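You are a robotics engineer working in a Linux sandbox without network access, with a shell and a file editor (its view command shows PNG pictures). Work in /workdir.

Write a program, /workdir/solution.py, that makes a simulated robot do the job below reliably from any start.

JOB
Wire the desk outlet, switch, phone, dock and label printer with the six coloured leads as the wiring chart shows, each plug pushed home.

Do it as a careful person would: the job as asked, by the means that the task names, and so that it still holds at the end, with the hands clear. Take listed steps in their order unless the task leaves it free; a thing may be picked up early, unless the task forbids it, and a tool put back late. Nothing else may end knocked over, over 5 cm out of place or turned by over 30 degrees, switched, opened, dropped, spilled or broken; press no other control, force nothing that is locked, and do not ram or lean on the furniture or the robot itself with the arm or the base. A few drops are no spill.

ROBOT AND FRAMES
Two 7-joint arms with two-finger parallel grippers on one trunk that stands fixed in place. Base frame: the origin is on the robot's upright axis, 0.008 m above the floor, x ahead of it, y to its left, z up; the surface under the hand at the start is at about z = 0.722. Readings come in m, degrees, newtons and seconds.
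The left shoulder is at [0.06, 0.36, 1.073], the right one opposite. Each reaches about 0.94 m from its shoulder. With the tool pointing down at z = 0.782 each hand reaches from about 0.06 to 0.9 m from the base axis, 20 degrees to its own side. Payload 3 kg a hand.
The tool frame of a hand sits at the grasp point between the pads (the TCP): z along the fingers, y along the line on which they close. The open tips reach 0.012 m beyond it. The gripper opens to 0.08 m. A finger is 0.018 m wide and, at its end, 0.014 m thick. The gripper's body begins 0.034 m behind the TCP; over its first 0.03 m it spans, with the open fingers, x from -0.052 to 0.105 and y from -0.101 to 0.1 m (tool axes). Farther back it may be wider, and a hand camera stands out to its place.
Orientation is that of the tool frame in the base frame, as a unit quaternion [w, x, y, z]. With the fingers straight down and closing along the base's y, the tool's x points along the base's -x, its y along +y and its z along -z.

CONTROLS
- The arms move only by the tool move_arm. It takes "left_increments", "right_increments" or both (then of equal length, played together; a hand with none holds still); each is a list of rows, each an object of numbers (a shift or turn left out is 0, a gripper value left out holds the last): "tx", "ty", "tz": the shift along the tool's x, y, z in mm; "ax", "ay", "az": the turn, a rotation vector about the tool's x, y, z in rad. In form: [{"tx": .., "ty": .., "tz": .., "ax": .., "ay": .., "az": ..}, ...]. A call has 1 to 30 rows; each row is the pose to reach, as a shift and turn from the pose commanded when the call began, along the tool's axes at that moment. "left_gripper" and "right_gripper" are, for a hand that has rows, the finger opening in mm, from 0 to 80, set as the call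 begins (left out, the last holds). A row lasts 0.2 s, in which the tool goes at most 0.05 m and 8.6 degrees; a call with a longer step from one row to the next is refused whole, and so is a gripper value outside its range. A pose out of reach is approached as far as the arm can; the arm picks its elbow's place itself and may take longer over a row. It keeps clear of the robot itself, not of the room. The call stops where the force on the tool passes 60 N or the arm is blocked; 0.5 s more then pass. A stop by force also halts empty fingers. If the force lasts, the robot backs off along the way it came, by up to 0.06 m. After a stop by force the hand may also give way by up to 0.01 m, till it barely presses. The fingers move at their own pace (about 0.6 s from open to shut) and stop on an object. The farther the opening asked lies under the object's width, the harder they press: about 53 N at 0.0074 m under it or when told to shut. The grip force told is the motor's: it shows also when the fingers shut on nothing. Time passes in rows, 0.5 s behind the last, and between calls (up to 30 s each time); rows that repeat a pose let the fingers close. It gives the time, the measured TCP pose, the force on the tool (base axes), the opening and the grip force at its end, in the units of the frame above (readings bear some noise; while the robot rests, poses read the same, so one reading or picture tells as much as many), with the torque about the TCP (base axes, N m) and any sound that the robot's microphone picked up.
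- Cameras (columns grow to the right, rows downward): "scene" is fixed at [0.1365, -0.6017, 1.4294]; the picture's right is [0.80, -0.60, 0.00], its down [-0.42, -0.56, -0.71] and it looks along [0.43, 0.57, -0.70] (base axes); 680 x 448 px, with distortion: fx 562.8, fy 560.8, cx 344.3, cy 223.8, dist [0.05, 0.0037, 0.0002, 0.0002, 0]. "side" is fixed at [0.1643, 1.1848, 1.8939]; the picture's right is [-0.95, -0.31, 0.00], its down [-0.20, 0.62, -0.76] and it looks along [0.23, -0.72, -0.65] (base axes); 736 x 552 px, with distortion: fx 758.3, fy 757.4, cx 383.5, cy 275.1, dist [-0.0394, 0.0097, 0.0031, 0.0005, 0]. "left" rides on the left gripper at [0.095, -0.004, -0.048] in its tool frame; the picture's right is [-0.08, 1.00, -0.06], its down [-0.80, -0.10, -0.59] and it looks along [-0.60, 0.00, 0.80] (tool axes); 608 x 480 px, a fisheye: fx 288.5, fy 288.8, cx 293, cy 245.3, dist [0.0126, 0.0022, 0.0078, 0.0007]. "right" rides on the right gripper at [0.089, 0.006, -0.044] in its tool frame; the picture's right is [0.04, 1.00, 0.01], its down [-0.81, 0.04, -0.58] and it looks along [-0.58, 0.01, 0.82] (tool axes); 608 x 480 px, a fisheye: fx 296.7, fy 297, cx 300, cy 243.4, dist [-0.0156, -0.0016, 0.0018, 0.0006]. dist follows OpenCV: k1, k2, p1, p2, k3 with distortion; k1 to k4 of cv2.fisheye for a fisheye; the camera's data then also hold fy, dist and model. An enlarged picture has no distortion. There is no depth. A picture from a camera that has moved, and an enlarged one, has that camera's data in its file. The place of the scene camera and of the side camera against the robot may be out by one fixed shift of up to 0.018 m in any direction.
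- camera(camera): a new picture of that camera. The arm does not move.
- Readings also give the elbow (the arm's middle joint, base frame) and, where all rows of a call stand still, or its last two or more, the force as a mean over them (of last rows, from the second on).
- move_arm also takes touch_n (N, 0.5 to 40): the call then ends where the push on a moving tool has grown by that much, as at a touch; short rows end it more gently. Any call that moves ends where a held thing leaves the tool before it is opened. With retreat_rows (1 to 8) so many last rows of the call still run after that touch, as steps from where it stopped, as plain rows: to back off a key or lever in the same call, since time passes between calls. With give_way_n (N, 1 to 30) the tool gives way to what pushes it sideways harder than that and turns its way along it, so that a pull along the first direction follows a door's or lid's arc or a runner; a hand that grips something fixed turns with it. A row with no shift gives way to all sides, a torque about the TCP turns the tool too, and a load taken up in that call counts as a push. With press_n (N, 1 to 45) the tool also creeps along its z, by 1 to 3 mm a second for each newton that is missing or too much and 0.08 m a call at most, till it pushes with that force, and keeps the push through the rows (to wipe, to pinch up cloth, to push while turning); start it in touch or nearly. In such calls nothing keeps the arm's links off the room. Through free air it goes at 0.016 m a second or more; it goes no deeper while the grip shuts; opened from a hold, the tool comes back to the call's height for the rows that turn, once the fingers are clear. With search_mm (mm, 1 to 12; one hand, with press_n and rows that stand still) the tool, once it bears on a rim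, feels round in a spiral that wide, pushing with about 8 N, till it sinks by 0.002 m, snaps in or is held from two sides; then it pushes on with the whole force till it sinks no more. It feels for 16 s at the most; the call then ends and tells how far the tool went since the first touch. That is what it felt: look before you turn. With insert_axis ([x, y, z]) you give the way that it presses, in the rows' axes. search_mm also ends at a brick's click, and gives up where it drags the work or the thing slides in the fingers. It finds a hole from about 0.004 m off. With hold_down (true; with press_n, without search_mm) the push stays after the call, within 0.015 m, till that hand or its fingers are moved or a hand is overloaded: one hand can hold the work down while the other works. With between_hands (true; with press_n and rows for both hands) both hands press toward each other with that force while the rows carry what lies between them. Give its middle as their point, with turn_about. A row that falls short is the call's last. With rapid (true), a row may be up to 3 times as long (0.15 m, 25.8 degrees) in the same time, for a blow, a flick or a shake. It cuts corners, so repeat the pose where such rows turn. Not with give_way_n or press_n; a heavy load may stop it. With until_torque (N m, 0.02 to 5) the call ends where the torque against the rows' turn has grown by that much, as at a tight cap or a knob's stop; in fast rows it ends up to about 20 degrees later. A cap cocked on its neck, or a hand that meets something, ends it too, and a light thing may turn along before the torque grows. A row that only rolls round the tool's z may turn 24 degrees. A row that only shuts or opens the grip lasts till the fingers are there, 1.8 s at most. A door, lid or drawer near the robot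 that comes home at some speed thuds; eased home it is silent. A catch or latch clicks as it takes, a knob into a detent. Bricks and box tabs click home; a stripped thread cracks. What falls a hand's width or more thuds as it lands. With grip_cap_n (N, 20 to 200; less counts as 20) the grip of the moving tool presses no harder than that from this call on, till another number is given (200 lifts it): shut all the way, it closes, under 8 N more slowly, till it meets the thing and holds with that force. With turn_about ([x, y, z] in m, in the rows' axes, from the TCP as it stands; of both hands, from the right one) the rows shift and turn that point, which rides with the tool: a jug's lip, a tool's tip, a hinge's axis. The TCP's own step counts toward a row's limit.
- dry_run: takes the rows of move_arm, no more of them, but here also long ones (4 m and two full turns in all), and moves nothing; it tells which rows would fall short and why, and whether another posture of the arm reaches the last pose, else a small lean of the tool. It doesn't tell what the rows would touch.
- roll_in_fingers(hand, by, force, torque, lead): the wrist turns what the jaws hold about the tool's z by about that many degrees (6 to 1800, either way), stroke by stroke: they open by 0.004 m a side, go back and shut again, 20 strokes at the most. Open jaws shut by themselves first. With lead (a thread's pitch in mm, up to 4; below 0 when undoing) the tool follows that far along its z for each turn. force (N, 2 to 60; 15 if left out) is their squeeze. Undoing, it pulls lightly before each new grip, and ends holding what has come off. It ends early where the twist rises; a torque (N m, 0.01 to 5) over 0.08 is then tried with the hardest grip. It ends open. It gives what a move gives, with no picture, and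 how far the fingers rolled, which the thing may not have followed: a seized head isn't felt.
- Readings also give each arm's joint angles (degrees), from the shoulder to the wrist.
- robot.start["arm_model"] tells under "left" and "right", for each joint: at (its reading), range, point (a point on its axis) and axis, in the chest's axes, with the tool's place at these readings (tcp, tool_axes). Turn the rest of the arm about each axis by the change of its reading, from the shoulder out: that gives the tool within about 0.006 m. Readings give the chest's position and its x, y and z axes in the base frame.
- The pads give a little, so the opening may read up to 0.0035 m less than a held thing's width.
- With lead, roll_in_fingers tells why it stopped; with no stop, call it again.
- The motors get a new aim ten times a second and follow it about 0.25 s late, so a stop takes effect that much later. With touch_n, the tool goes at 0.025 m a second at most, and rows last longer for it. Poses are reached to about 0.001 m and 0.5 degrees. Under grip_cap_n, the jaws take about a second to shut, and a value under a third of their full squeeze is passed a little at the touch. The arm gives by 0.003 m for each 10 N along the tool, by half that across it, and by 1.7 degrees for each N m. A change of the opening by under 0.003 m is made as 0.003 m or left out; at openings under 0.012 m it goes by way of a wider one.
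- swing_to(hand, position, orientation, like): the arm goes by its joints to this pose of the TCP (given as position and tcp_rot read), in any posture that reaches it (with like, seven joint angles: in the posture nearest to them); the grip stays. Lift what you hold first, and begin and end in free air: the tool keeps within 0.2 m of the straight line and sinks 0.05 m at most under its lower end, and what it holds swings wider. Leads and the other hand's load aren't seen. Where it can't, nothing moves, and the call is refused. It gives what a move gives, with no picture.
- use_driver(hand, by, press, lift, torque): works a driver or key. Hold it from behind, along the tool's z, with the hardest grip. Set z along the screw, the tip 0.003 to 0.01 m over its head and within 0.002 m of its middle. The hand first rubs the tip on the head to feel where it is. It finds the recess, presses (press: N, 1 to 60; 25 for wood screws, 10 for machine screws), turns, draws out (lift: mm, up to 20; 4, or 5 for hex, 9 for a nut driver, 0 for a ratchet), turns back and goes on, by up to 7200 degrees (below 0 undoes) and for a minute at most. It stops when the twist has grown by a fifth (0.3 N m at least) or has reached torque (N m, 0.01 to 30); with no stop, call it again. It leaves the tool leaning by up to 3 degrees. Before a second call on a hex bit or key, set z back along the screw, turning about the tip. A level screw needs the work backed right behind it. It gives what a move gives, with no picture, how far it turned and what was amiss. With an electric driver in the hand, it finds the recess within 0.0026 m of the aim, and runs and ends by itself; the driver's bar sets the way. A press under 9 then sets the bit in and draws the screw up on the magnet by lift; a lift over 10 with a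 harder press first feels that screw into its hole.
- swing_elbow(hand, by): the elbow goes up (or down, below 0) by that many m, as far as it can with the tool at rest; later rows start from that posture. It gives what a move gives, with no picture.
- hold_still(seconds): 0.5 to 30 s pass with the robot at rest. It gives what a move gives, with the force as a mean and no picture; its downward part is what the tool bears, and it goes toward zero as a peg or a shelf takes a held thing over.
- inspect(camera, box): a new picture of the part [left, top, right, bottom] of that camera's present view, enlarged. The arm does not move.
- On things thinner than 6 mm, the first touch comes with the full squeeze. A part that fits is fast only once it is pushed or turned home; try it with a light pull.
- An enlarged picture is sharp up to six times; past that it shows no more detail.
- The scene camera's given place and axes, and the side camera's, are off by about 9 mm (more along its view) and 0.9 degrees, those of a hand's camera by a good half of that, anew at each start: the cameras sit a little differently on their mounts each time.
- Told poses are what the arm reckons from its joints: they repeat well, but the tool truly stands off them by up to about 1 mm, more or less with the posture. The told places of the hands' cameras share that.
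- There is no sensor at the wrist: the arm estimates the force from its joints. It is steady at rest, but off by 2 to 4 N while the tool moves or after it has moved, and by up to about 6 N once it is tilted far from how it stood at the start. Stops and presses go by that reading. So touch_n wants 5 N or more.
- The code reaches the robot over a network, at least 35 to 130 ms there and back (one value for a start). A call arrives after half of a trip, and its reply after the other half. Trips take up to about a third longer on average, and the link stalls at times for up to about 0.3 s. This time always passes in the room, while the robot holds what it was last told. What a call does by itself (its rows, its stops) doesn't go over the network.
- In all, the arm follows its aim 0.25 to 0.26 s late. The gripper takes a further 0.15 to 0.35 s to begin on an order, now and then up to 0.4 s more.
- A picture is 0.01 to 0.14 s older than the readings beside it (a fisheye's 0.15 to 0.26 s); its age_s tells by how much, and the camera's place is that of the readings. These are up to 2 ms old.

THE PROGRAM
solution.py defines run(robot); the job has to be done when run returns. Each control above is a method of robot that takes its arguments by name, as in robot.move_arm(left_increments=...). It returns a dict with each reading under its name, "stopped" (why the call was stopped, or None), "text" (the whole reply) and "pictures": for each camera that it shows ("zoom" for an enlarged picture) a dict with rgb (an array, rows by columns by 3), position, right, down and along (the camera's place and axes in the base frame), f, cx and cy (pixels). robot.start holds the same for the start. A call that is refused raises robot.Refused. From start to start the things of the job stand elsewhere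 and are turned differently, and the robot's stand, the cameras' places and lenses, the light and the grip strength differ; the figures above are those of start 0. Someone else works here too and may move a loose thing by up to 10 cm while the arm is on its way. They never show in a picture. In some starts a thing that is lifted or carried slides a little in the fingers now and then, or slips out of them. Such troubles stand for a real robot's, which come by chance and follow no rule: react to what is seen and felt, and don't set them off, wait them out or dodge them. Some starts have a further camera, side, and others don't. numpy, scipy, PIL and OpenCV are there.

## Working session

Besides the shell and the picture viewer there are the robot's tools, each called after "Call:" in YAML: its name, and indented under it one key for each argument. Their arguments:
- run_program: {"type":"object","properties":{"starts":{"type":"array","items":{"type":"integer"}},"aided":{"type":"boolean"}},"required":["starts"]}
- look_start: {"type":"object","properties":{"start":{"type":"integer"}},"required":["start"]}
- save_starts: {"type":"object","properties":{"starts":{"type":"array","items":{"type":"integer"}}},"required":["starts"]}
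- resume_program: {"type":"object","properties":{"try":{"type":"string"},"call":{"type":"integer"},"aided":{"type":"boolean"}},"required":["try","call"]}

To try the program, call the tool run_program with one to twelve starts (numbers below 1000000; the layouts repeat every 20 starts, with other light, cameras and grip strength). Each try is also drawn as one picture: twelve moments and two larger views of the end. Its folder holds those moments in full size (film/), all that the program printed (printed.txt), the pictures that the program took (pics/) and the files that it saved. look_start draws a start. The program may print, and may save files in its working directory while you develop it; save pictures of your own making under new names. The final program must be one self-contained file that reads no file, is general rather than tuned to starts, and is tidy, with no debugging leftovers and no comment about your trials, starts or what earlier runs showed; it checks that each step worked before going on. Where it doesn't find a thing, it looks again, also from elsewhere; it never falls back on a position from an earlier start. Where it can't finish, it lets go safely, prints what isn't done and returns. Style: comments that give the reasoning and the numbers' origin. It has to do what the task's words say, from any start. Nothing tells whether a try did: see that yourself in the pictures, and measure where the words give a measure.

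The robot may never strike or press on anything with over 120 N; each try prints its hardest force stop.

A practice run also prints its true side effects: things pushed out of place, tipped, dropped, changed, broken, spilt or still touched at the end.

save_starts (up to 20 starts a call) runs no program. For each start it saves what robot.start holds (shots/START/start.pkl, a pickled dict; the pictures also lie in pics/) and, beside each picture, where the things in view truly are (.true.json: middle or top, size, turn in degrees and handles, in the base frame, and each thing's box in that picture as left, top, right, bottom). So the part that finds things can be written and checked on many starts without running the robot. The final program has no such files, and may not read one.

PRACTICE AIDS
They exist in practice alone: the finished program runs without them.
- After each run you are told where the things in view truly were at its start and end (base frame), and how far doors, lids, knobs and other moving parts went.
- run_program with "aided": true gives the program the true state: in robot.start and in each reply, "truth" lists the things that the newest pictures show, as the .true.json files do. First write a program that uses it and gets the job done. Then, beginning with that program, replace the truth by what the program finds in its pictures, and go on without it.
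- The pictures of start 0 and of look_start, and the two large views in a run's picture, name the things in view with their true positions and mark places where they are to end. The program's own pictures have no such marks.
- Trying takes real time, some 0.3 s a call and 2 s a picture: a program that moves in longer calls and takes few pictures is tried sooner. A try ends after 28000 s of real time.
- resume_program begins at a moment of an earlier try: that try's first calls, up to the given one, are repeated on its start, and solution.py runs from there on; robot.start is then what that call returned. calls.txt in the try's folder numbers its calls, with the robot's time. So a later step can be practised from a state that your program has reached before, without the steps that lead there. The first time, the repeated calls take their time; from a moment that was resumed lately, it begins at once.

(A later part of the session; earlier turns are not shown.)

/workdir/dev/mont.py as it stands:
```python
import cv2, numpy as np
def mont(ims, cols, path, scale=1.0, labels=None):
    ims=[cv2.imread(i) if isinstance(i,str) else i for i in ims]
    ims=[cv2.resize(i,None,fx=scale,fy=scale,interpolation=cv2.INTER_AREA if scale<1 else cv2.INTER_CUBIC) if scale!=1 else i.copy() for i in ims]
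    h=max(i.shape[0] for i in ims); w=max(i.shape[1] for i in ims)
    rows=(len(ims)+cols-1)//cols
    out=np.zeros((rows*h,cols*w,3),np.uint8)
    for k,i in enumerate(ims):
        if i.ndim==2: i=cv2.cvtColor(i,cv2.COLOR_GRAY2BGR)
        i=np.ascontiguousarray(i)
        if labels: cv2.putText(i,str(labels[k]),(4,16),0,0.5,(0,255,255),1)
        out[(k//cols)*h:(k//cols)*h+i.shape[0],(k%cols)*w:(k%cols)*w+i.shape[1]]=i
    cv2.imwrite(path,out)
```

View /workdir/v/a.png

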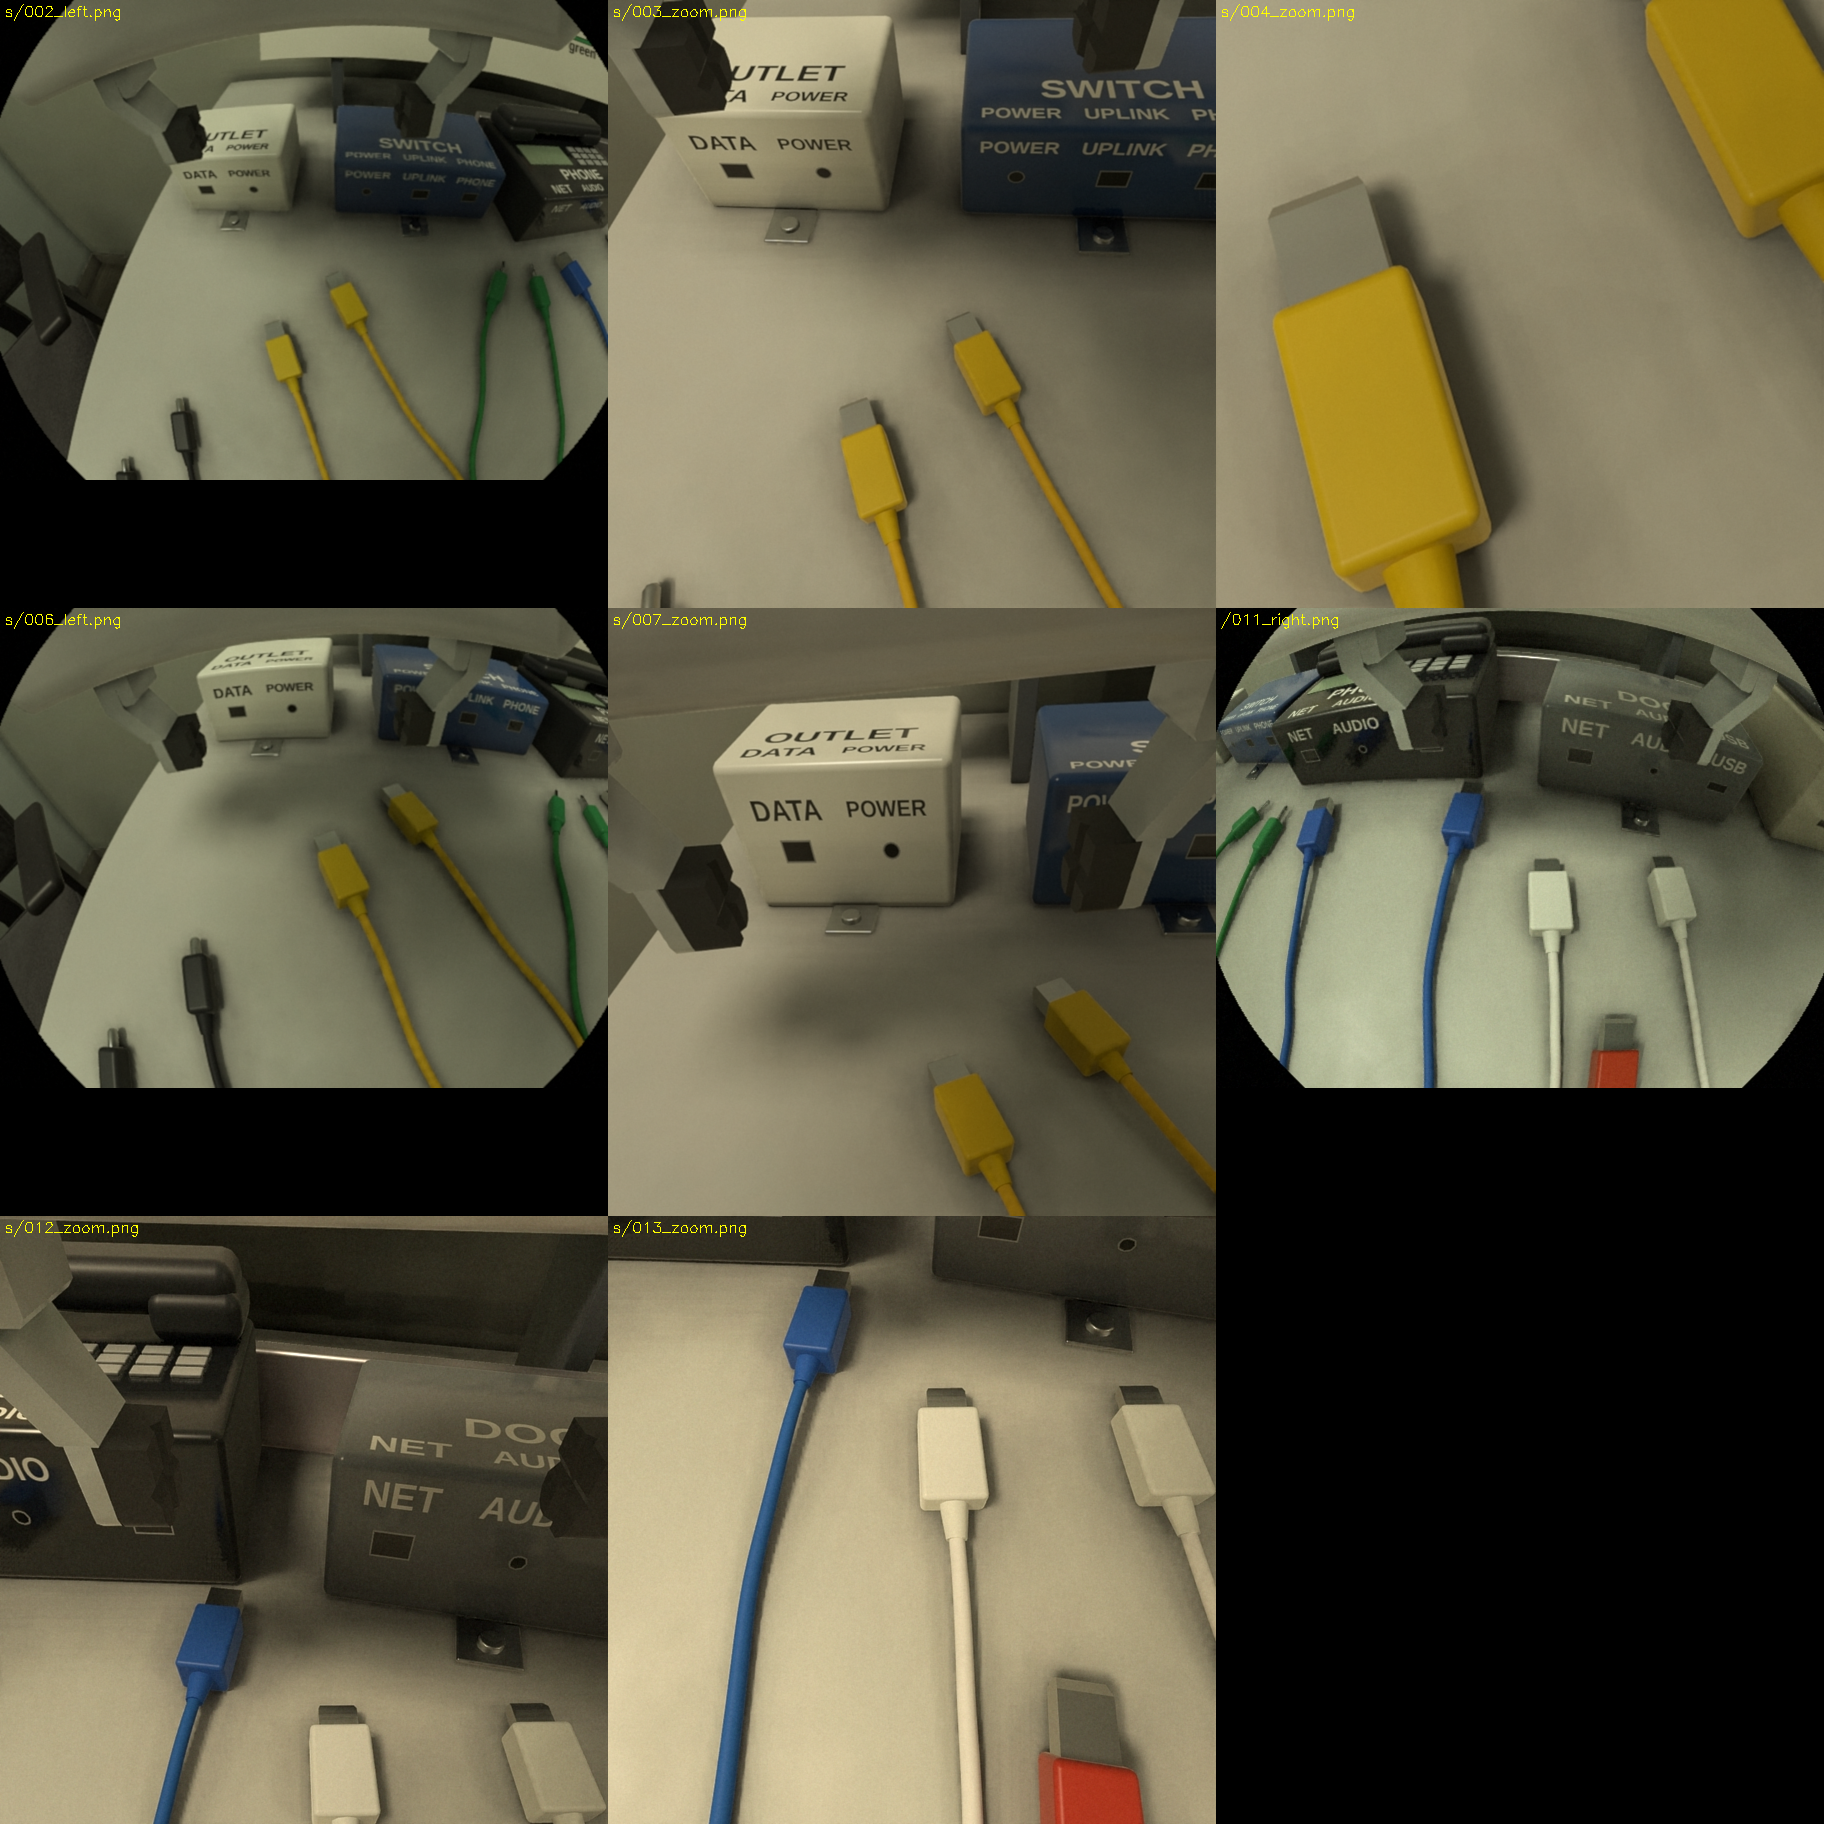

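```bash
cd /workdir
cat > dev/lib0.py <<'E'
import numpy as np, cv2, time, pickle, os, sys, json, glob
from scipy.spatial.transform import Rotation as Rot
np.set_printoptions(precision=4,suppress=True,linewidth=160)
def quat_R(q): return Rot.from_quat([q[1],q[2],q[3],q[0]]).as_matrix()
def R_quat(R):
    q=Rot.from_matrix(R).as_quat(); return [float(q[3]),float(q[0]),float(q[1]),float(q[2])]
def Rz(a): return Rot.from_euler('z',a,degrees=True).as_matrix()
def Ry(a): return Rot.from_euler('y',a,degrees=True).as_matrix()
def Rx(a): return Rot.from_euler('x',a,degrees=True).as_matrix()
DOWN=np.diag([-1.,1,-1])
def tool(yaw=0,lean=0,roll=0): return Rz(yaw)@Rx(roll)@Ry(-lean)@DOWN   # lean>0: fingers point forward
class Pic:
    def __init__(s,d,tp=None,tR=None,hand=None):
        s.d={k:v for k,v in d.items() if k!='rgb'}; s.rgb=d.get('rgb'); s.p=np.array(d['position'],float)
        R=np.array([d['right'],d['down'],d['along']],float).T; u,_,v=np.linalg.svd(R); s.R=u@v
        s.f=d['f']; s.fy=d.get('fy',d['f']); s.cx=d['cx']; s.cy=d['cy']; s.model=d.get('model'); s.dist=d.get('dist')
        s.tp,s.tR,s.hand=tp,tR,hand
    def proj(s,P):
        q=(np.asarray(P,float)-s.p)@s.R
        if s.model=='fisheye':
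            r=np.hypot(q[...,0],q[...,1])+1e-12; t=np.arctan2(r,q[...,2]); k=s.dist
            g=t*(1+k[0]*t**2+k[1]*t**4+k[2]*t**6+k[3]*t**8)/r
        else:
            g=1/q[...,2]
            if s.model=='radial':
                r2=(q[...,0]**2+q[...,1]**2)*g*g; g=g*(1+s.dist[0]*r2+s.dist[1]*r2*r2)
        return np.stack([s.cx+s.f*q[...,0]*g,s.cy+s.fy*q[...,1]*g],-1)
    def ray(s,uv):
        uv=np.asarray(uv,float); x=(uv[...,0]-s.cx)/s.f; y=(uv[...,1]-s.cy)/s.fy
        if s.model=='fisheye':
            td=np.hypot(x,y)+1e-12; t=td.copy(); k=s.dist
            for _ in range(8): t=td/(1+k[0]*t**2+k[1]*t**4+k[2]*t**6+k[3]*t**8)
            d=np.stack([x/td*np.sin(t),y/td*np.sin(t),np.cos(t)],-1)
        else:
            d=np.stack([x,y,np.ones_like(x)],-1); d/=np.linalg.norm(d,axis=-1,keepdims=True)
        return d@s.R.T
class Bot:
    def __init__(s,robot):
        s.r=robot; s.last=robot.start; s.pics=[]; s.n=0
        if 'left_position' not in s.last: s.last=robot.hold_still(seconds=0.5)
        s.cmd={h:s.pose(h) for h in('left','right')}; s.base={}
        for h in('left','right'):
            pic=s.cam(h); p,R=s.pose(h); s.base[h]=(pic,R.T@(pic.p-p),R.T@pic.R)
    def pose(s,h): return np.array(s.last[h+'_position']), quat_R(s.last[h+'_tcp_rot'])
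    def force(s,h): return np.array(s.last[h+'_ft_force'])
    def err(s,h):
        p,R=s.pose(h); return np.round((p-s.cmd[h][0])*1000,2), np.round(Rot.from_matrix(R@s.cmd[h][1].T).as_rotvec(degrees=True),2)
    def hold(s,t=0.5): s.last=s.r.hold_still(seconds=t); return s.last
    def sync(s,h): s.hold(1.0); s.cmd[h]=s.pose(h)
    def go(s,h,p=None,R=None,step=0.04,grip=None,rest=0,**kw):
        p0,R0=s.cmd[h]; p=p0 if p is None else np.array(p,float); R=R0 if R is None else R
        d=R0.T@(p-p0); rv=Rot.from_matrix(R0.T@R).as_rotvec()
        n=int(max(1,np.ceil(np.linalg.norm(d)/step),np.ceil(np.degrees(np.linalg.norm(rv))/8)))
        if n+rest>30:
            s.go(h,(p+p0)/2,R0@Rot.from_rotvec(rv/2).as_matrix(),step,grip,0,**kw); return s.go(h,p,R,step,grip,rest,**kw)
        rows=[dict(zip(('tx','ty','tz','ax','ay','az'),map(float,np.r_[d*1000,rv]*min(k+1,n)/n))) for k in range(n+rest)]
        if grip is not None: kw[h+'_gripper']=grip
        s.last=s.r.move_arm(**{h+'_increments':rows},**kw); s.cmd[h]=(p,R)
        x=s.extra()
        if x: print('   !',x)
        return s.last
    def extra(s):
        return [l for l in s.last['text'].split('\n') if not l.startswith(('left_','right_','time_s','chest','left joints allow','right joints allow'))]
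    def cam(s,c):
        pic=Pic(s.r.camera(camera=c)['pictures'][c],*(s.pose(c) if c in('left','right') else (None,None)),c); s.pics.append(pic); return pic
    def zoom(s,c,P,rad):
        if c in s.base:
            b,t,Rc=s.base[c]; p,R=s.pose(c); v=Pic(b.d); v.p=p+R@t; v.R=R@Rc
        else:
            if not hasattr(s,c): setattr(s,c,s.cam(c))
            v=getattr(s,c)
        u=v.proj(P); w=v.f*rad/np.linalg.norm(np.array(P)-v.p)
        return s.box(c,[u[0]-w,u[1]-w,u[0]+w,u[1]+w])
    def box(s,c,b):
        pic=Pic(s.r.inspect(camera=c,box=[int(round(x)) for x in b])['pictures']['zoom'],*(s.pose(c) if c in('left','right') else (None,None)),c); s.pics.append(pic); pic.box=b; return pic
    def save(s,name='pics.pkl'):
        pickle.dump([dict(p.d,tp=p.tp,tR=p.tR,hand=p.hand,png=cv2.imencode('.png',p.rgb)[1]) for p in s.pics],open(name,'wb'))
def load(f):
    return [Pic(dict(d,rgb=cv2.imdecode(d['png'],1)),d['tp'],d['tR'],d['hand']) for d in pickle.load(open(f,'rb'))]
E
cat > dev/show.py <<'E'
import sys,glob; sys.path.insert(0,'/workdir/dev')
from mont import *
# usage: show.py run first last [cols scale]
run=glob.glob(f'/workdir/runs/{int(sys.argv[1]):03d}_*')[0]
a,b=int(sys.argv[2]),int(sys.argv[3]); cols=int(sys.argv[4]) if len(sys.argv)>4 else 3; sc=float(sys.argv[5]) if len(sys.argv)>5 else 0.75
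fs=[f for f in sorted(glob.glob(run+'/pics/*.png')) if a<=int(f.split('/')[-1].split('_')[0])<=b]
import json
def up(f):
    im=cv2.imread(f)
    try: d=json.load(open(f[:-3]+'json'))
    except Exception: return im
    return im[::-1,::-1] if d['down'][2]>-0.2 else im
mont([up(f) for f in fs],cols,'/workdir/v/a.png',sc,[f.split('/')[-1] for f in fs]); print(len(fs))
E
cat > solution.py <<'E'
import sys; sys.path.insert(0,'/workdir/dev')
from lib0 import *
def run(robot):
    b=Bot(robot)
    for p,R in (([0.5,0.2,0.9],tool(20,10)),([0.55,0.1,0.85],tool(-20,-20)),([0.55,0.102,0.85],tool(-20,-20)),([0.55,0.1025,0.85],tool(-20,-20)),([0.55,0.1025,0.8503],tool(-20,-20)),([0.5,0.0,0.95],tool(0,0))):
        b.go('left',p,R); print('move',*b.err('left'),b.force('left'))
        for k in range(3): b.hold(0.5); print('   ',b.last['time_s'],*b.err('left'),b.force('left'))
    p,R=b.pose('left')
    b.zoom('left',p+R@[0,0.045,-0.005],0.025)
    b.go('left',grip=30,rest=3); print(b.last['left_opening'])
    b.zoom('left',p+R@[0,0.0,-0.005],0.04)
    b.zoom('side',p,0.12)
    b.go('left',[0.5,0.0,0.95],tool(90,0))
    b.go('right',[0.5,-0.2,0.93],tool(90,50),rest=4); print(*b.err('right'),*b.err('left'))
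    b.cam('right'); b.zoom('right',p,0.06)
    b.go('left',[0.5,0.03,0.95],tool(0,0),rest=4);p,R=b.pose('left')
    b.zoom('right',p,0.13);b.zoom('right',p,0.05)
    b.go('left',[0.5,0.03,0.95],tool(40,0),rest=4,grip=80);p,R=b.pose('left')
    b.zoom('right',p+R@[0,0.04,0],0.03)
    for bx in ([0,0,608,480],[-100,-100,300,300],[200,0,400,60],[290,230,310,250]):
        try: z=b.box('right',bx); print(bx,z.f,z.cx,z.cy,z.rgb.shape)
        except robot.Refused as e: print(bx,e)
    b.save()
E
```

```text
(no output)
```

Call:
run_program:
  starts: [0]
  aided: true

```text
start 0: the program crashed; ended at 28 s after 29 calls; force stops 0; side effects: none; picture: runs/003_start0/film.png
truly, at the start (base frame, m): yellow lead middle [0.457, 0.127, 0.725]; yellow plug middle [0.544, 0.187, 0.729], turned -74.0 degrees; yellow plug middle [0.577, 0.142, 0.729], turned -71.0 degrees; black lead middle [0.368, 0.246, 0.72]; black plug middle [0.446, 0.298, 0.728], turned -82.0 degrees; black plug middle [0.494, 0.255, 0.728], turned -79.0 degrees; blue lead middle [0.459, -0.116, 0.725]; blue plug middle [0.563, -0.064, 0.729], turned -79.0 degrees; blue plug middle [0.574, -0.157, 0.729], turned -96.0 degrees; green lead middle [0.463, 0.036, 0.725]; green plug middle [0.572, 0.023, 0.727], turned -128.0 degrees; green plug middle [0.561, -0.016, 0.727], turned -98.0 degrees; red lead middle [0.335, -0.259, 0.726]; red plug middle [0.452, -0.224, 0.729], turned -96.0 degrees; red plug middle [0.429, -0.344, 0.729], turned -113.0 degrees; white lead middle [0.421, -0.236, 0.725]
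truly, at the end (base frame, m): yellow lead middle [0.457, 0.127, 0.725]; yellow plug middle [0.544, 0.187, 0.729], turned -74.0 degrees; yellow plug middle [0.577, 0.142, 0.729], turned -71.0 degrees; black lead middle [0.368, 0.246, 0.72]; black plug middle [0.446, 0.298, 0.728], turned -82.0 degrees; black plug middle [0.494, 0.255, 0.728], turned -79.0 degrees; blue lead middle [0.459, -0.116, 0.725]; blue plug middle [0.563, -0.064, 0.729], turned -79.0 degrees; blue plug middle [0.574, -0.157, 0.729], turned -96.0 degrees; green lead middle [0.463, 0.036, 0.725]; green plug middle [0.572, 0.023, 0.727], turned -128.0 degrees; green plug middle [0.561, -0.016, 0.727], turned -98.0 degrees; red lead middle [0.335, -0.259, 0.726]; red plug middle [0.452, -0.224, 0.729], turned -96.0 degrees; red plug middle [0.429, -0.344, 0.729], turned -113.0 degrees; white lead middle [0.421, -0.236, 0.725]
.3  0.1] [ 0.04 -0.36  0.11] [-0.9 -0.1 -0.7]
    2.6 [ 0.5 -0.1  0.2] [ 0.01 -0.13 -0.  ] [-1.4 -0.3 -1.4]
    3.7 [ 0.5 -0.1  0.2] [ 0.01 -0.13 -0.  ] [-1.5 -0.3 -1.6]
    4.7 [ 0.5 -0.1  0.2] [ 0.01 -0.13 -0.  ] [-1.4 -0.3 -1.5]
move [-0.3  0.2  0.5] [ 0.32 -0.06 -0.05] [-0.3  0.2 -0.4]
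    7.7 [-0.2 -0.2  0.3] [-0.13  0.02  0.03] [1.4 0.8 0.3]
    8.8 [-0.2 -0.2  0.4] [-0.13  0.02  0.03] [1.4 0.9 0.2]
    9.9 [-0.2 -0.2  0.4] [-0.13  0.02  0.03] [1.4 0.9 0.3]
move [0.3 0.2 0.5] [-0.13  0.02  0.03] [ 0.5 -0.2 -0.2]
    11.7 [0.2 0.1 0.4] [-0.13  0.02  0.03] [ 0.6 -0.1 -0.2]
    12.8 [0.2 0.1 0.4] [-0.13  0.02  0.03] [ 0.6 -0.2 -0.2]
    13.8 [0.2 0.1 0.4] [-0.13  0.02  0.03] [ 0.5 -0.3 -0.3]
move [ 0.2 -0.4  0.4] [-0.13  0.02  0.03] [ 0.5 -0.2 -0.2]
    15.6 [ 0.2 -0.4  0.4] [-0.13  0.02  0.03] [ 0.5 -0.2 -0.2]
    16.7 [ 0.2 -0.4  0.4] [-0.13  0.02  0.03] [ 0.5 -0.2 -0.2]
    17.8 [ 0.2 -0.4  0.4] [-0.13  0.02  0.03] [ 0.6 -0.2 -0.2]
move [ 0.2 -0.4  0.1] [-0.13  0.02  0.03] [ 0.5 -0.3 -0.2]
    19.6 [ 0.2 -0.4  0.1] [-0.13  0.02  0.03] [ 0.4 -0.3 -0.3]
    20.6 [ 0.2 -0.4  0.1] [-0.13  0.02  0.03] [ 0.4 -0.2 -0.3]
    21.7 [ 0.2 -0.4  0.1] [-0.13  0.02  0.03] [ 0.6 -0.3 -0.3]
move [0.2 0.1 0.6] [ 0.   -0.34  0.34] [-0.1 -1.1  0.1]
    24.1 [0.3 0.2 0.3] [ 0.   -0.23  0.  ] [-0.2 -1.  -0.6]
    25.2 [0.2 0.2 0.3] [ 0.   -0.23  0.  ] [-0.2 -1.  -0.5]
    26.3 [0.2 0.2 0.3] [ 0.   -0.23  0.  ] [-0.2 -1.1 -0.3]
0.0304
Traceback (most recent call last):
  File "solution.py", line 11, in run
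    b.zoom('left',p+R@[0,0.0,-0.005],0.04)
    ~~~~~~^^^^^^^^^^^^^^^^^^^^^^^^^^^^^^^^
  File "/workdir/dev/lib0.py", line 73, in zoom
    return s.box(c,[u[0]-w,u[1]-w,u[0]+w,u[1]+w])
           ~~~~~^^^^^^^^^^^^^^^^^^^^^^^^^^^^^^^^^
  File "/workdir/dev/lib0.py", line 75, in box
    pic=Pic(s.r.inspect(camera=c,box=[int(round(x)) for x in b])['pictures']['zoom'],*(s.pose(c) if c in('left','right') else (None,None)),c); s.pics.append(pic); pic.box=b; return pic
            ~~~~~~~~~~~^^^^^^^^^^^^^^^^^^^^^^^^^^^^^^^^^^^^^^^^^
Refused: 500 is not a number from 0 to 480
```

```bash
cd /workdir; python3 - <<'E'
s=open('dev/lib0.py').read()
s=s.replace("        return s.box(c,[u[0]-w,u[1]-w,u[0]+w,u[1]+w])","""        H,W=(s.base[c][0] if c in s.base else v).rgb.shape[:2]; w=min(w,H/2); u=np.clip(u,w,[W-w,H-w])
        return s.box(c,[u[0]-w,u[1]-w,u[0]+w,u[1]+w])""")
open('dev/lib0.py','w').write(s)
s=open('solution.py').read()
a=s.index("    for p,R in"); b=s.index("    p,R=b.pose('left')")
s=s[:a]+"    b.go('left',[0.5,0.0,0.95],tool(0,0),rest=4)\n"+s[b:]
open('solution.py','w').write(s)
E
```

```text
(no output)
```

Call:
run_program:
  starts: [0]
  aided: true

```text
start 0: the program ran to its end; ended at 18 s after 21 calls; force stops 0; side effects: none; picture: runs/004_start0/film.png
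truly, at the start (base frame, m): yellow lead middle [0.457, 0.127, 0.725]; yellow plug middle [0.544, 0.187, 0.729], turned -74.0 degrees; yellow plug middle [0.577, 0.142, 0.729], turned -71.0 degrees; black lead middle [0.368, 0.246, 0.72]; black plug middle [0.446, 0.298, 0.728], turned -82.0 degrees; black plug middle [0.494, 0.255, 0.728], turned -79.0 degrees; blue lead middle [0.459, -0.116, 0.725]; blue plug middle [0.563, -0.064, 0.729], turned -79.0 degrees; blue plug middle [0.574, -0.157, 0.729], turned -96.0 degrees; green lead middle [0.463, 0.036, 0.725]; green plug middle [0.572, 0.023, 0.727], turned -128.0 degrees; green plug middle [0.561, -0.016, 0.727], turned -98.0 degrees; red lead middle [0.335, -0.259, 0.726]; red plug middle [0.452, -0.224, 0.729], turned -96.0 degrees; red plug middle [0.429, -0.344, 0.729], turned -113.0 degrees; white lead middle [0.421, -0.236, 0.725]
truly, at the end (base frame, m): yellow lead middle [0.457, 0.127, 0.725]; yellow plug middle [0.544, 0.187, 0.729], turned -74.0 degrees; yellow plug middle [0.577, 0.142, 0.729], turned -71.0 degrees; black lead middle [0.368, 0.246, 0.72]; black plug middle [0.446, 0.298, 0.728], turned -82.0 degrees; black plug middle [0.494, 0.255, 0.728], turned -79.0 degrees; blue lead middle [0.459, -0.116, 0.725]; blue plug middle [0.563, -0.064, 0.729], turned -79.0 degrees; blue plug middle [0.574, -0.157, 0.729], turned -96.0 degrees; green lead middle [0.463, 0.036, 0.725]; green plug middle [0.572, 0.023, 0.727], turned -128.0 degrees; green plug middle [0.561, -0.016, 0.727], turned -98.0 degrees; red lead middle [0.335, -0.259, 0.726]; red plug middle [0.452, -0.224, 0.729], turned -96.0 degrees; red plug middle [0.429, -0.344, 0.729], turned -113.0 degrees; white lead middle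 [0.421, -0.236, 0.725]
0.0304
[-0.2  0.1  0.5] [-0.13  0.    0.  ] [ 0.2 -0.2  0.2] [0.   0.   0.16]
[0, 0, 608, 480] 141.7 303.8 303.8 (608, 608, 3)
[-100, -100, 300, 300] -100 is not a number from 0 to 608
[200, 0, 400, 60] 637.7 303.8 901.6 (608, 608, 3)
[290, 230, 310, 250] 2268.1 303.8 329.7 (608, 608, 3)
```

```bash
cd /workdir; python3 dev/show.py 4 3 100 4 0.75
```

```text
12
```

View /workdir/v/a.png

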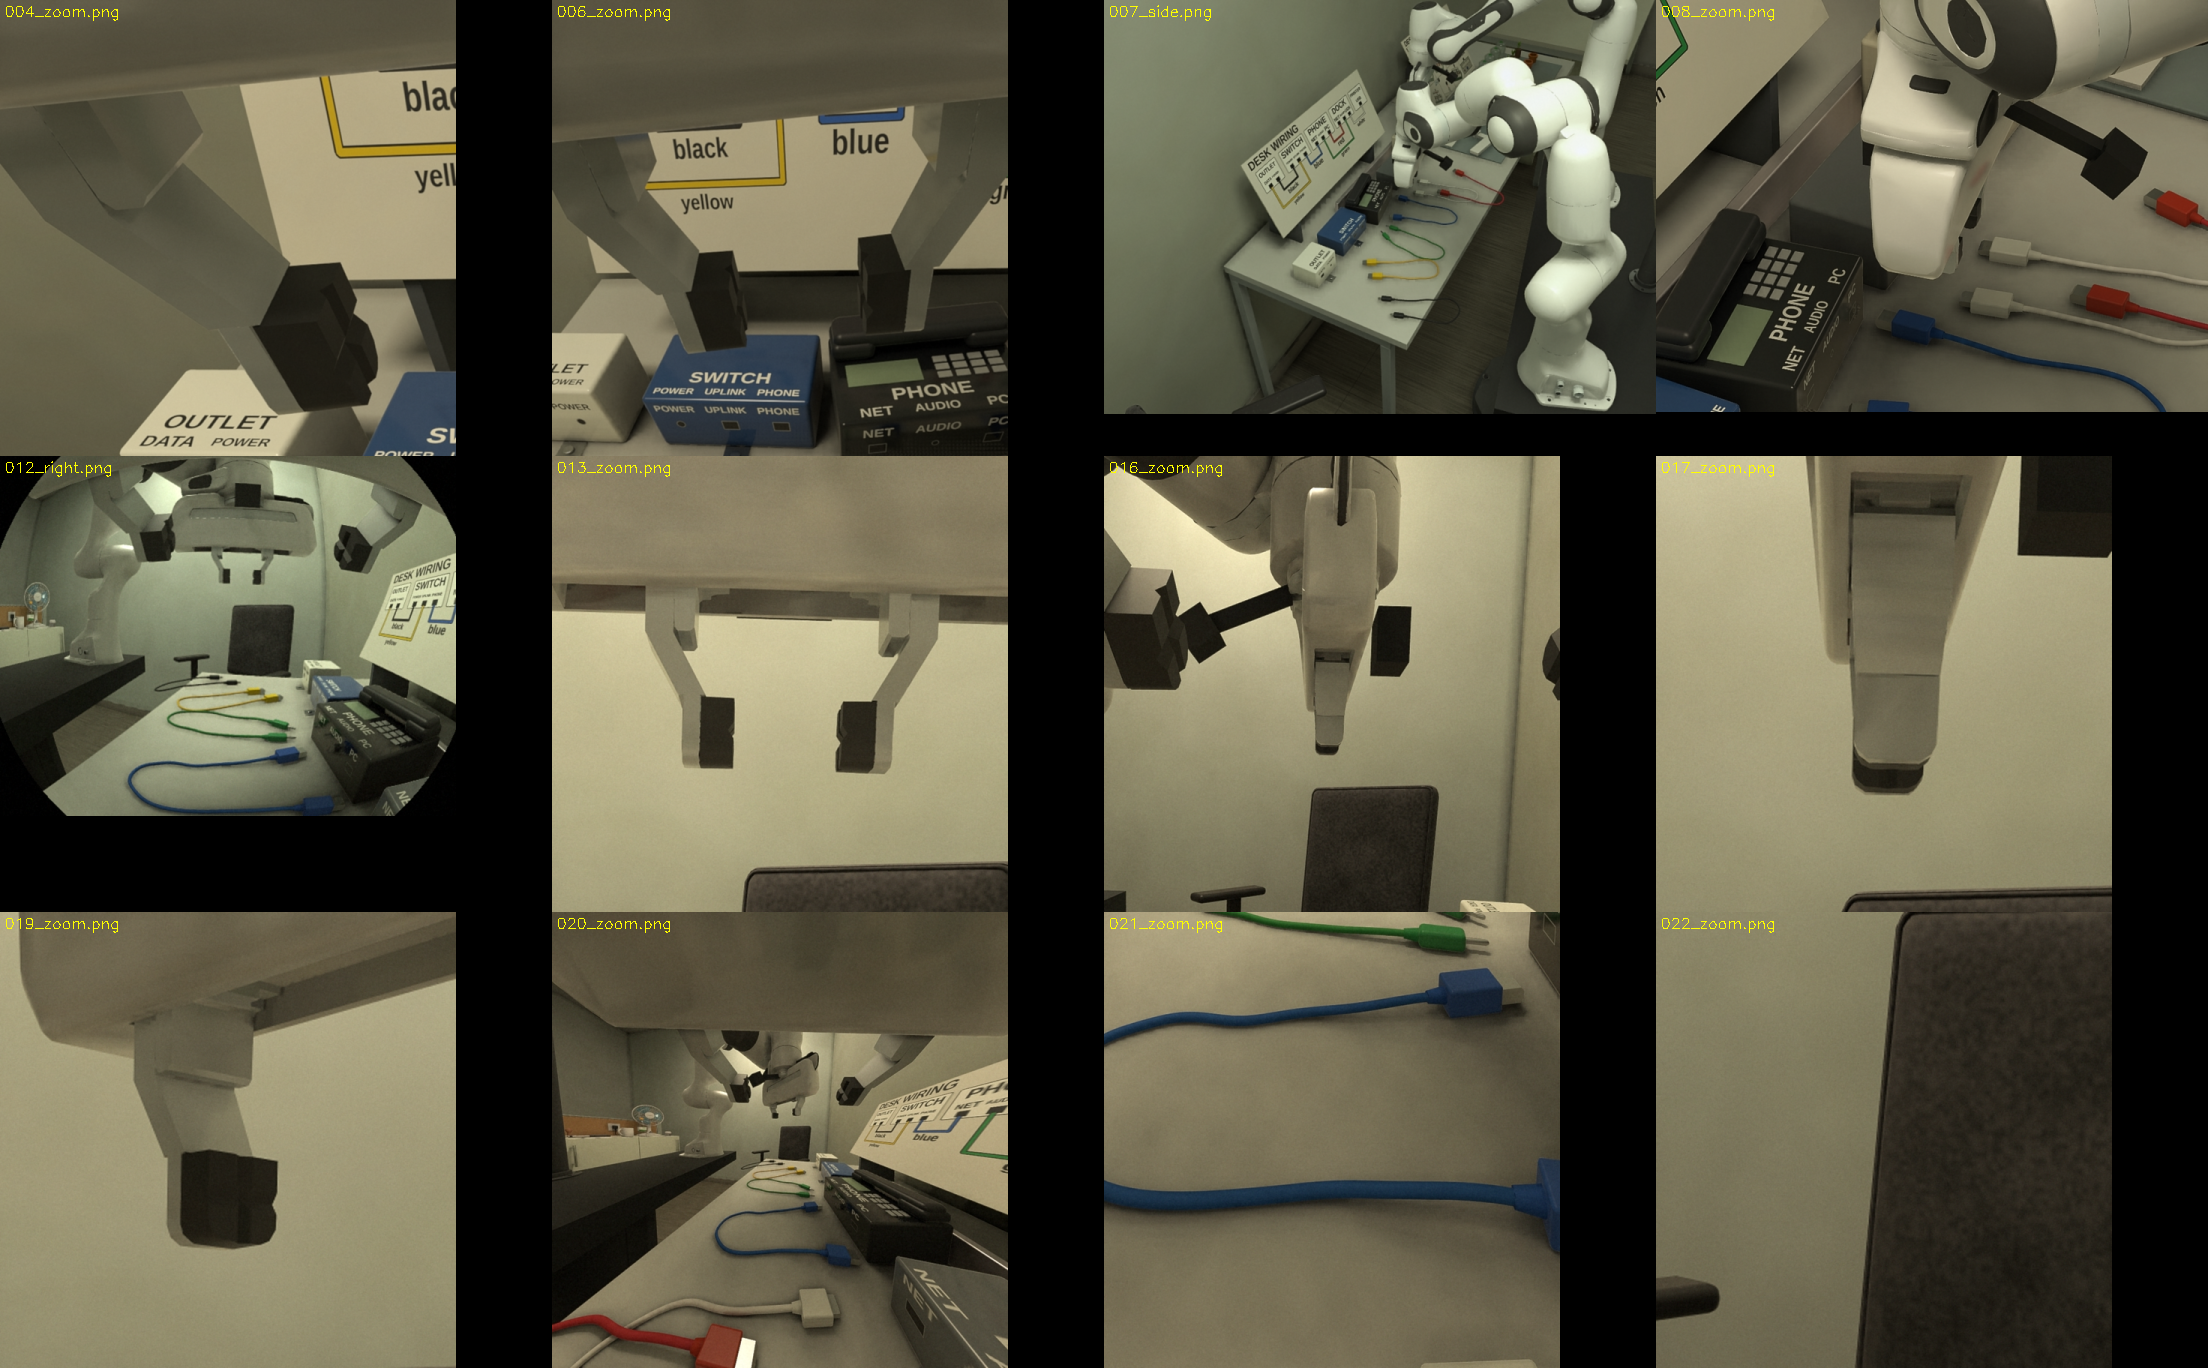

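```bash
cd /workdir; cat >> dev/lib0.py <<'E'
def aim(b,h,P,dist,yaw,elev,roll=0,lean=None):
    """tool pose such that the camera is at dist from P, looking along yaw, elev below horizontal"""
    lean=(54-elev+8) if lean is None else lean
    R=tool(yaw,lean,roll); d=Rz(yaw)@Ry(elev)@[1,0,0]
    return np.array(P)-dist*d-R@b.base[h][1],R
E
cat > solution.py <<'E'
import sys; sys.path.insert(0,'/workdir/dev')
from lib0 import *
def run(robot):
    b=Bot(robot)
    b.go('right',[0.4,-0.45,1.0],tool())
    for h,T,park in (('left',[[0.64,0.2,0.755],[0.65,0.08,0.755],[0.62,-0.07,0.755]],[0.4,0.45,1.0]),('right',[[0.62,-0.07,0.755],[0.585,-0.25,0.755],[0.55,-0.4,0.755]],[0.4,-0.45,1.0])):
        sg=-1 if h=='left' else 1
        for dist,yaw,elev,roll,lean in ((0.25,-10,60,0,0),(0.25,30,55,0,0),(0.25,-50,55,0,0),(0.25,-10,75,0,-30),(0.25,-10,55,25,0),(0.25,-10,55,-25,0),(0.22,-10,35,0,20),(0.2,-10,35,0,0),(0.2,20,35,0,10),(0.2,-40,35,0,10)):
            b.go(h,*aim(b,h,T[1],dist,yaw,elev,roll,lean),rest=4); print(*b.err(h),b.pose(h)[0])
            for P in T: b.zoom(h,P,0.075)
        b.go(h,b.cmd[h][0]+[0,0,0.15]); b.go(h,park,tool())
    b.save()
E
```

```text
(no output)
```

Call:
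run_program:
  starts: [0]
  aided: true

```text
start 0: the program ran to its end; ended at 64 s after 87 calls; force stops 0; side effects: none; picture: runs/005_start0/film.png
truly, at the start (base frame, m): yellow lead middle [0.457, 0.127, 0.725]; yellow plug middle [0.544, 0.187, 0.729], turned -74.0 degrees; yellow plug middle [0.577, 0.142, 0.729], turned -71.0 degrees; black lead middle [0.368, 0.246, 0.72]; black plug middle [0.446, 0.298, 0.728], turned -82.0 degrees; black plug middle [0.494, 0.255, 0.728], turned -79.0 degrees; blue lead middle [0.459, -0.116, 0.725]; blue plug middle [0.563, -0.064, 0.729], turned -79.0 degrees; blue plug middle [0.574, -0.157, 0.729], turned -96.0 degrees; green lead middle [0.463, 0.036, 0.725]; green plug middle [0.572, 0.023, 0.727], turned -128.0 degrees; green plug middle [0.561, -0.016, 0.727], turned -98.0 degrees; red lead middle [0.335, -0.259, 0.726]; red plug middle [0.452, -0.224, 0.729], turned -96.0 degrees; red plug middle [0.429, -0.344, 0.729], turned -113.0 degrees; white lead middle [0.421, -0.236, 0.725]
truly, at the end (base frame, m): yellow lead middle [0.457, 0.127, 0.725]; yellow plug middle [0.544, 0.187, 0.729], turned -74.0 degrees; yellow plug middle [0.577, 0.142, 0.729], turned -71.0 degrees; black lead middle [0.368, 0.246, 0.72]; black plug middle [0.446, 0.298, 0.728], turned -82.0 degrees; black plug middle [0.494, 0.255, 0.728], turned -79.0 degrees; blue lead middle [0.459, -0.116, 0.725]; blue plug middle [0.563, -0.064, 0.729], turned -79.0 degrees; blue plug middle [0.574, -0.157, 0.729], turned -96.0 degrees; green lead middle [0.463, 0.036, 0.725]; green plug middle [0.572, 0.023, 0.727], turned -128.0 degrees; green plug middle [0.561, -0.016, 0.727], turned -98.0 degrees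; red lead middle [0.335, -0.259, 0.726]; red plug middle [0.452, -0.224, 0.729], turned -96.0 degrees; red plug middle [0.429, -0.344, 0.729], turned -113.0 degrees; white lead middle [0.421, -0.236, 0.725]
[ 0.14  0.12 -0.1 ] [-0.11  0.01  0.24] [0.6204 0.0877 0.9231]
[ 0.08 -0.4   0.12] [-0.14  0.08 -0.2 ] [0.6065 0.0571 0.9116]
[ 0.43 -0.21  0.12] [0.  0.  0.1] [0.6207 0.1188 0.9116]
[-0.4  -0.    0.55] [-0.01 -0.08 -0.22] [0.643  0.0835 0.908 ]
[0.54 0.23 0.22] [-0.09 -0.12 -0.02] [0.6062 0.1109 0.9172]
[ 1.03 -0.06  0.36] [ 0.06  0.07 -0.25] [0.5996 0.0704 0.9154]
[0.45 0.01 0.22] [-0.2   0.37  0.06] [0.577  0.0953 0.8683]
[ 0.08 -0.22  0.39] [-0.12 -0.1  -0.1 ] [0.5821 0.0941 0.8218]
[ 1.2  -0.5   0.26] [-0.13  0.07 -0.12] [0.5917 0.0603 0.8388]
[ 0.28 -0.52  0.46] [ 0.2  -0.09 -0.12] [0.6039 0.1214 0.839 ]
[ 0.01  0.45 -0.21] [ 0.23 -0.02  0.02] [ 0.5486 -0.2476  0.9284]
[-0.42  0.21  0.01] [ 0.17 -0.19  0.02] [ 0.5395 -0.2809  0.9169]
[ 0.16  0.31 -0.09] [-0.16  0.2   0.2 ] [ 0.5467 -0.2107  0.9168]
[-0.02  0.13 -0.53] [-0.15  0.15  0.07] [ 0.5751 -0.2526  0.9144]
[-0.09  0.19  0.25] [ 0.04 -0.16  0.09] [ 0.5336 -0.2264  0.9193]
[-0.19  0.7   0.03] [ 0.17 -0.25 -0.05] [ 0.5272 -0.2616  0.9228]
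[-0.09  0.48 -0.15] [-0.06 -0.11 -0.26] [ 0.5033 -0.2396  0.8711]
[-0.25  0.1  -0.22] [0.24 0.09 0.13] [ 0.5101 -0.2412  0.8266]
[-0.43  0.31 -0.39] [-0.16  0.07  0.22] [ 0.5213 -0.2774  0.8425]
[-0.27  0.06 -0.09] [ 0.02  0.1  -0.04] [ 0.5291 -0.209   0.8428]
```

```bash
cd /workdir; python3 dev/show.py 5 3 100 12 0.27; head -20 runs/005_start0/printed.txt
```

```text
60
[ 0.14  0.12 -0.1 ] [-0.11  0.01  0.24] [0.6204 0.0877 0.9231]
[ 0.08 -0.4   0.12] [-0.14  0.08 -0.2 ] [0.6065 0.0571 0.9116]
[ 0.43 -0.21  0.12] [0.  0.  0.1] [0.6207 0.1188 0.9116]
[-0.4  -0.    0.55] [-0.01 -0.08 -0.22] [0.643  0.0835 0.908 ]
[0.54 0.23 0.22] [-0.09 -0.12 -0.02] [0.6062 0.1109 0.9172]
[ 1.03 -0.06  0.36] [ 0.06  0.07 -0.25] [0.5996 0.0704 0.9154]
[0.45 0.01 0.22] [-0.2   0.37  0.06] [0.577  0.0953 0.8683]
[ 0.08 -0.22  0.39] [-0.12 -0.1  -0.1 ] [0.5821 0.0941 0.8218]
[ 1.2  -0.5   0.26] [-0.13  0.07 -0.12] [0.5917 0.0603 0.8388]
[ 0.28 -0.52  0.46] [ 0.2  -0.09 -0.12] [0.6039 0.1214 0.839 ]
[ 0.01  0.45 -0.21] [ 0.23 -0.02  0.02] [ 0.5486 -0.2476  0.9284]
[-0.42  0.21  0.01] [ 0.17 -0.19  0.02] [ 0.5395 -0.2809  0.9169]
[ 0.16  0.31 -0.09] [-0.16  0.2   0.2 ] [ 0.5467 -0.2107  0.9168]
[-0.02  0.13 -0.53] [-0.15  0.15  0.07] [ 0.5751 -0.2526  0.9144]
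[-0.09  0.19  0.25] [ 0.04 -0.16  0.09] [ 0.5336 -0.2264  0.9193]
[-0.19  0.7   0.03] [ 0.17 -0.25 -0.05] [ 0.5272 -0.2616  0.9228]
[-0.09  0.48 -0.15] [-0.06 -0.11 -0.26] [ 0.5033 -0.2396  0.8711]
[-0.25  0.1  -0.22] [0.24 0.09 0.13] [ 0.5101 -0.2412  0.8266]
[-0.43  0.31 -0.39] [-0.16  0.07  0.22] [ 0.5213 -0.2774  0.8425]
[-0.27  0.06 -0.09] [ 0.02  0.1  -0.04] [ 0.5291 -0.209   0.8428]
```

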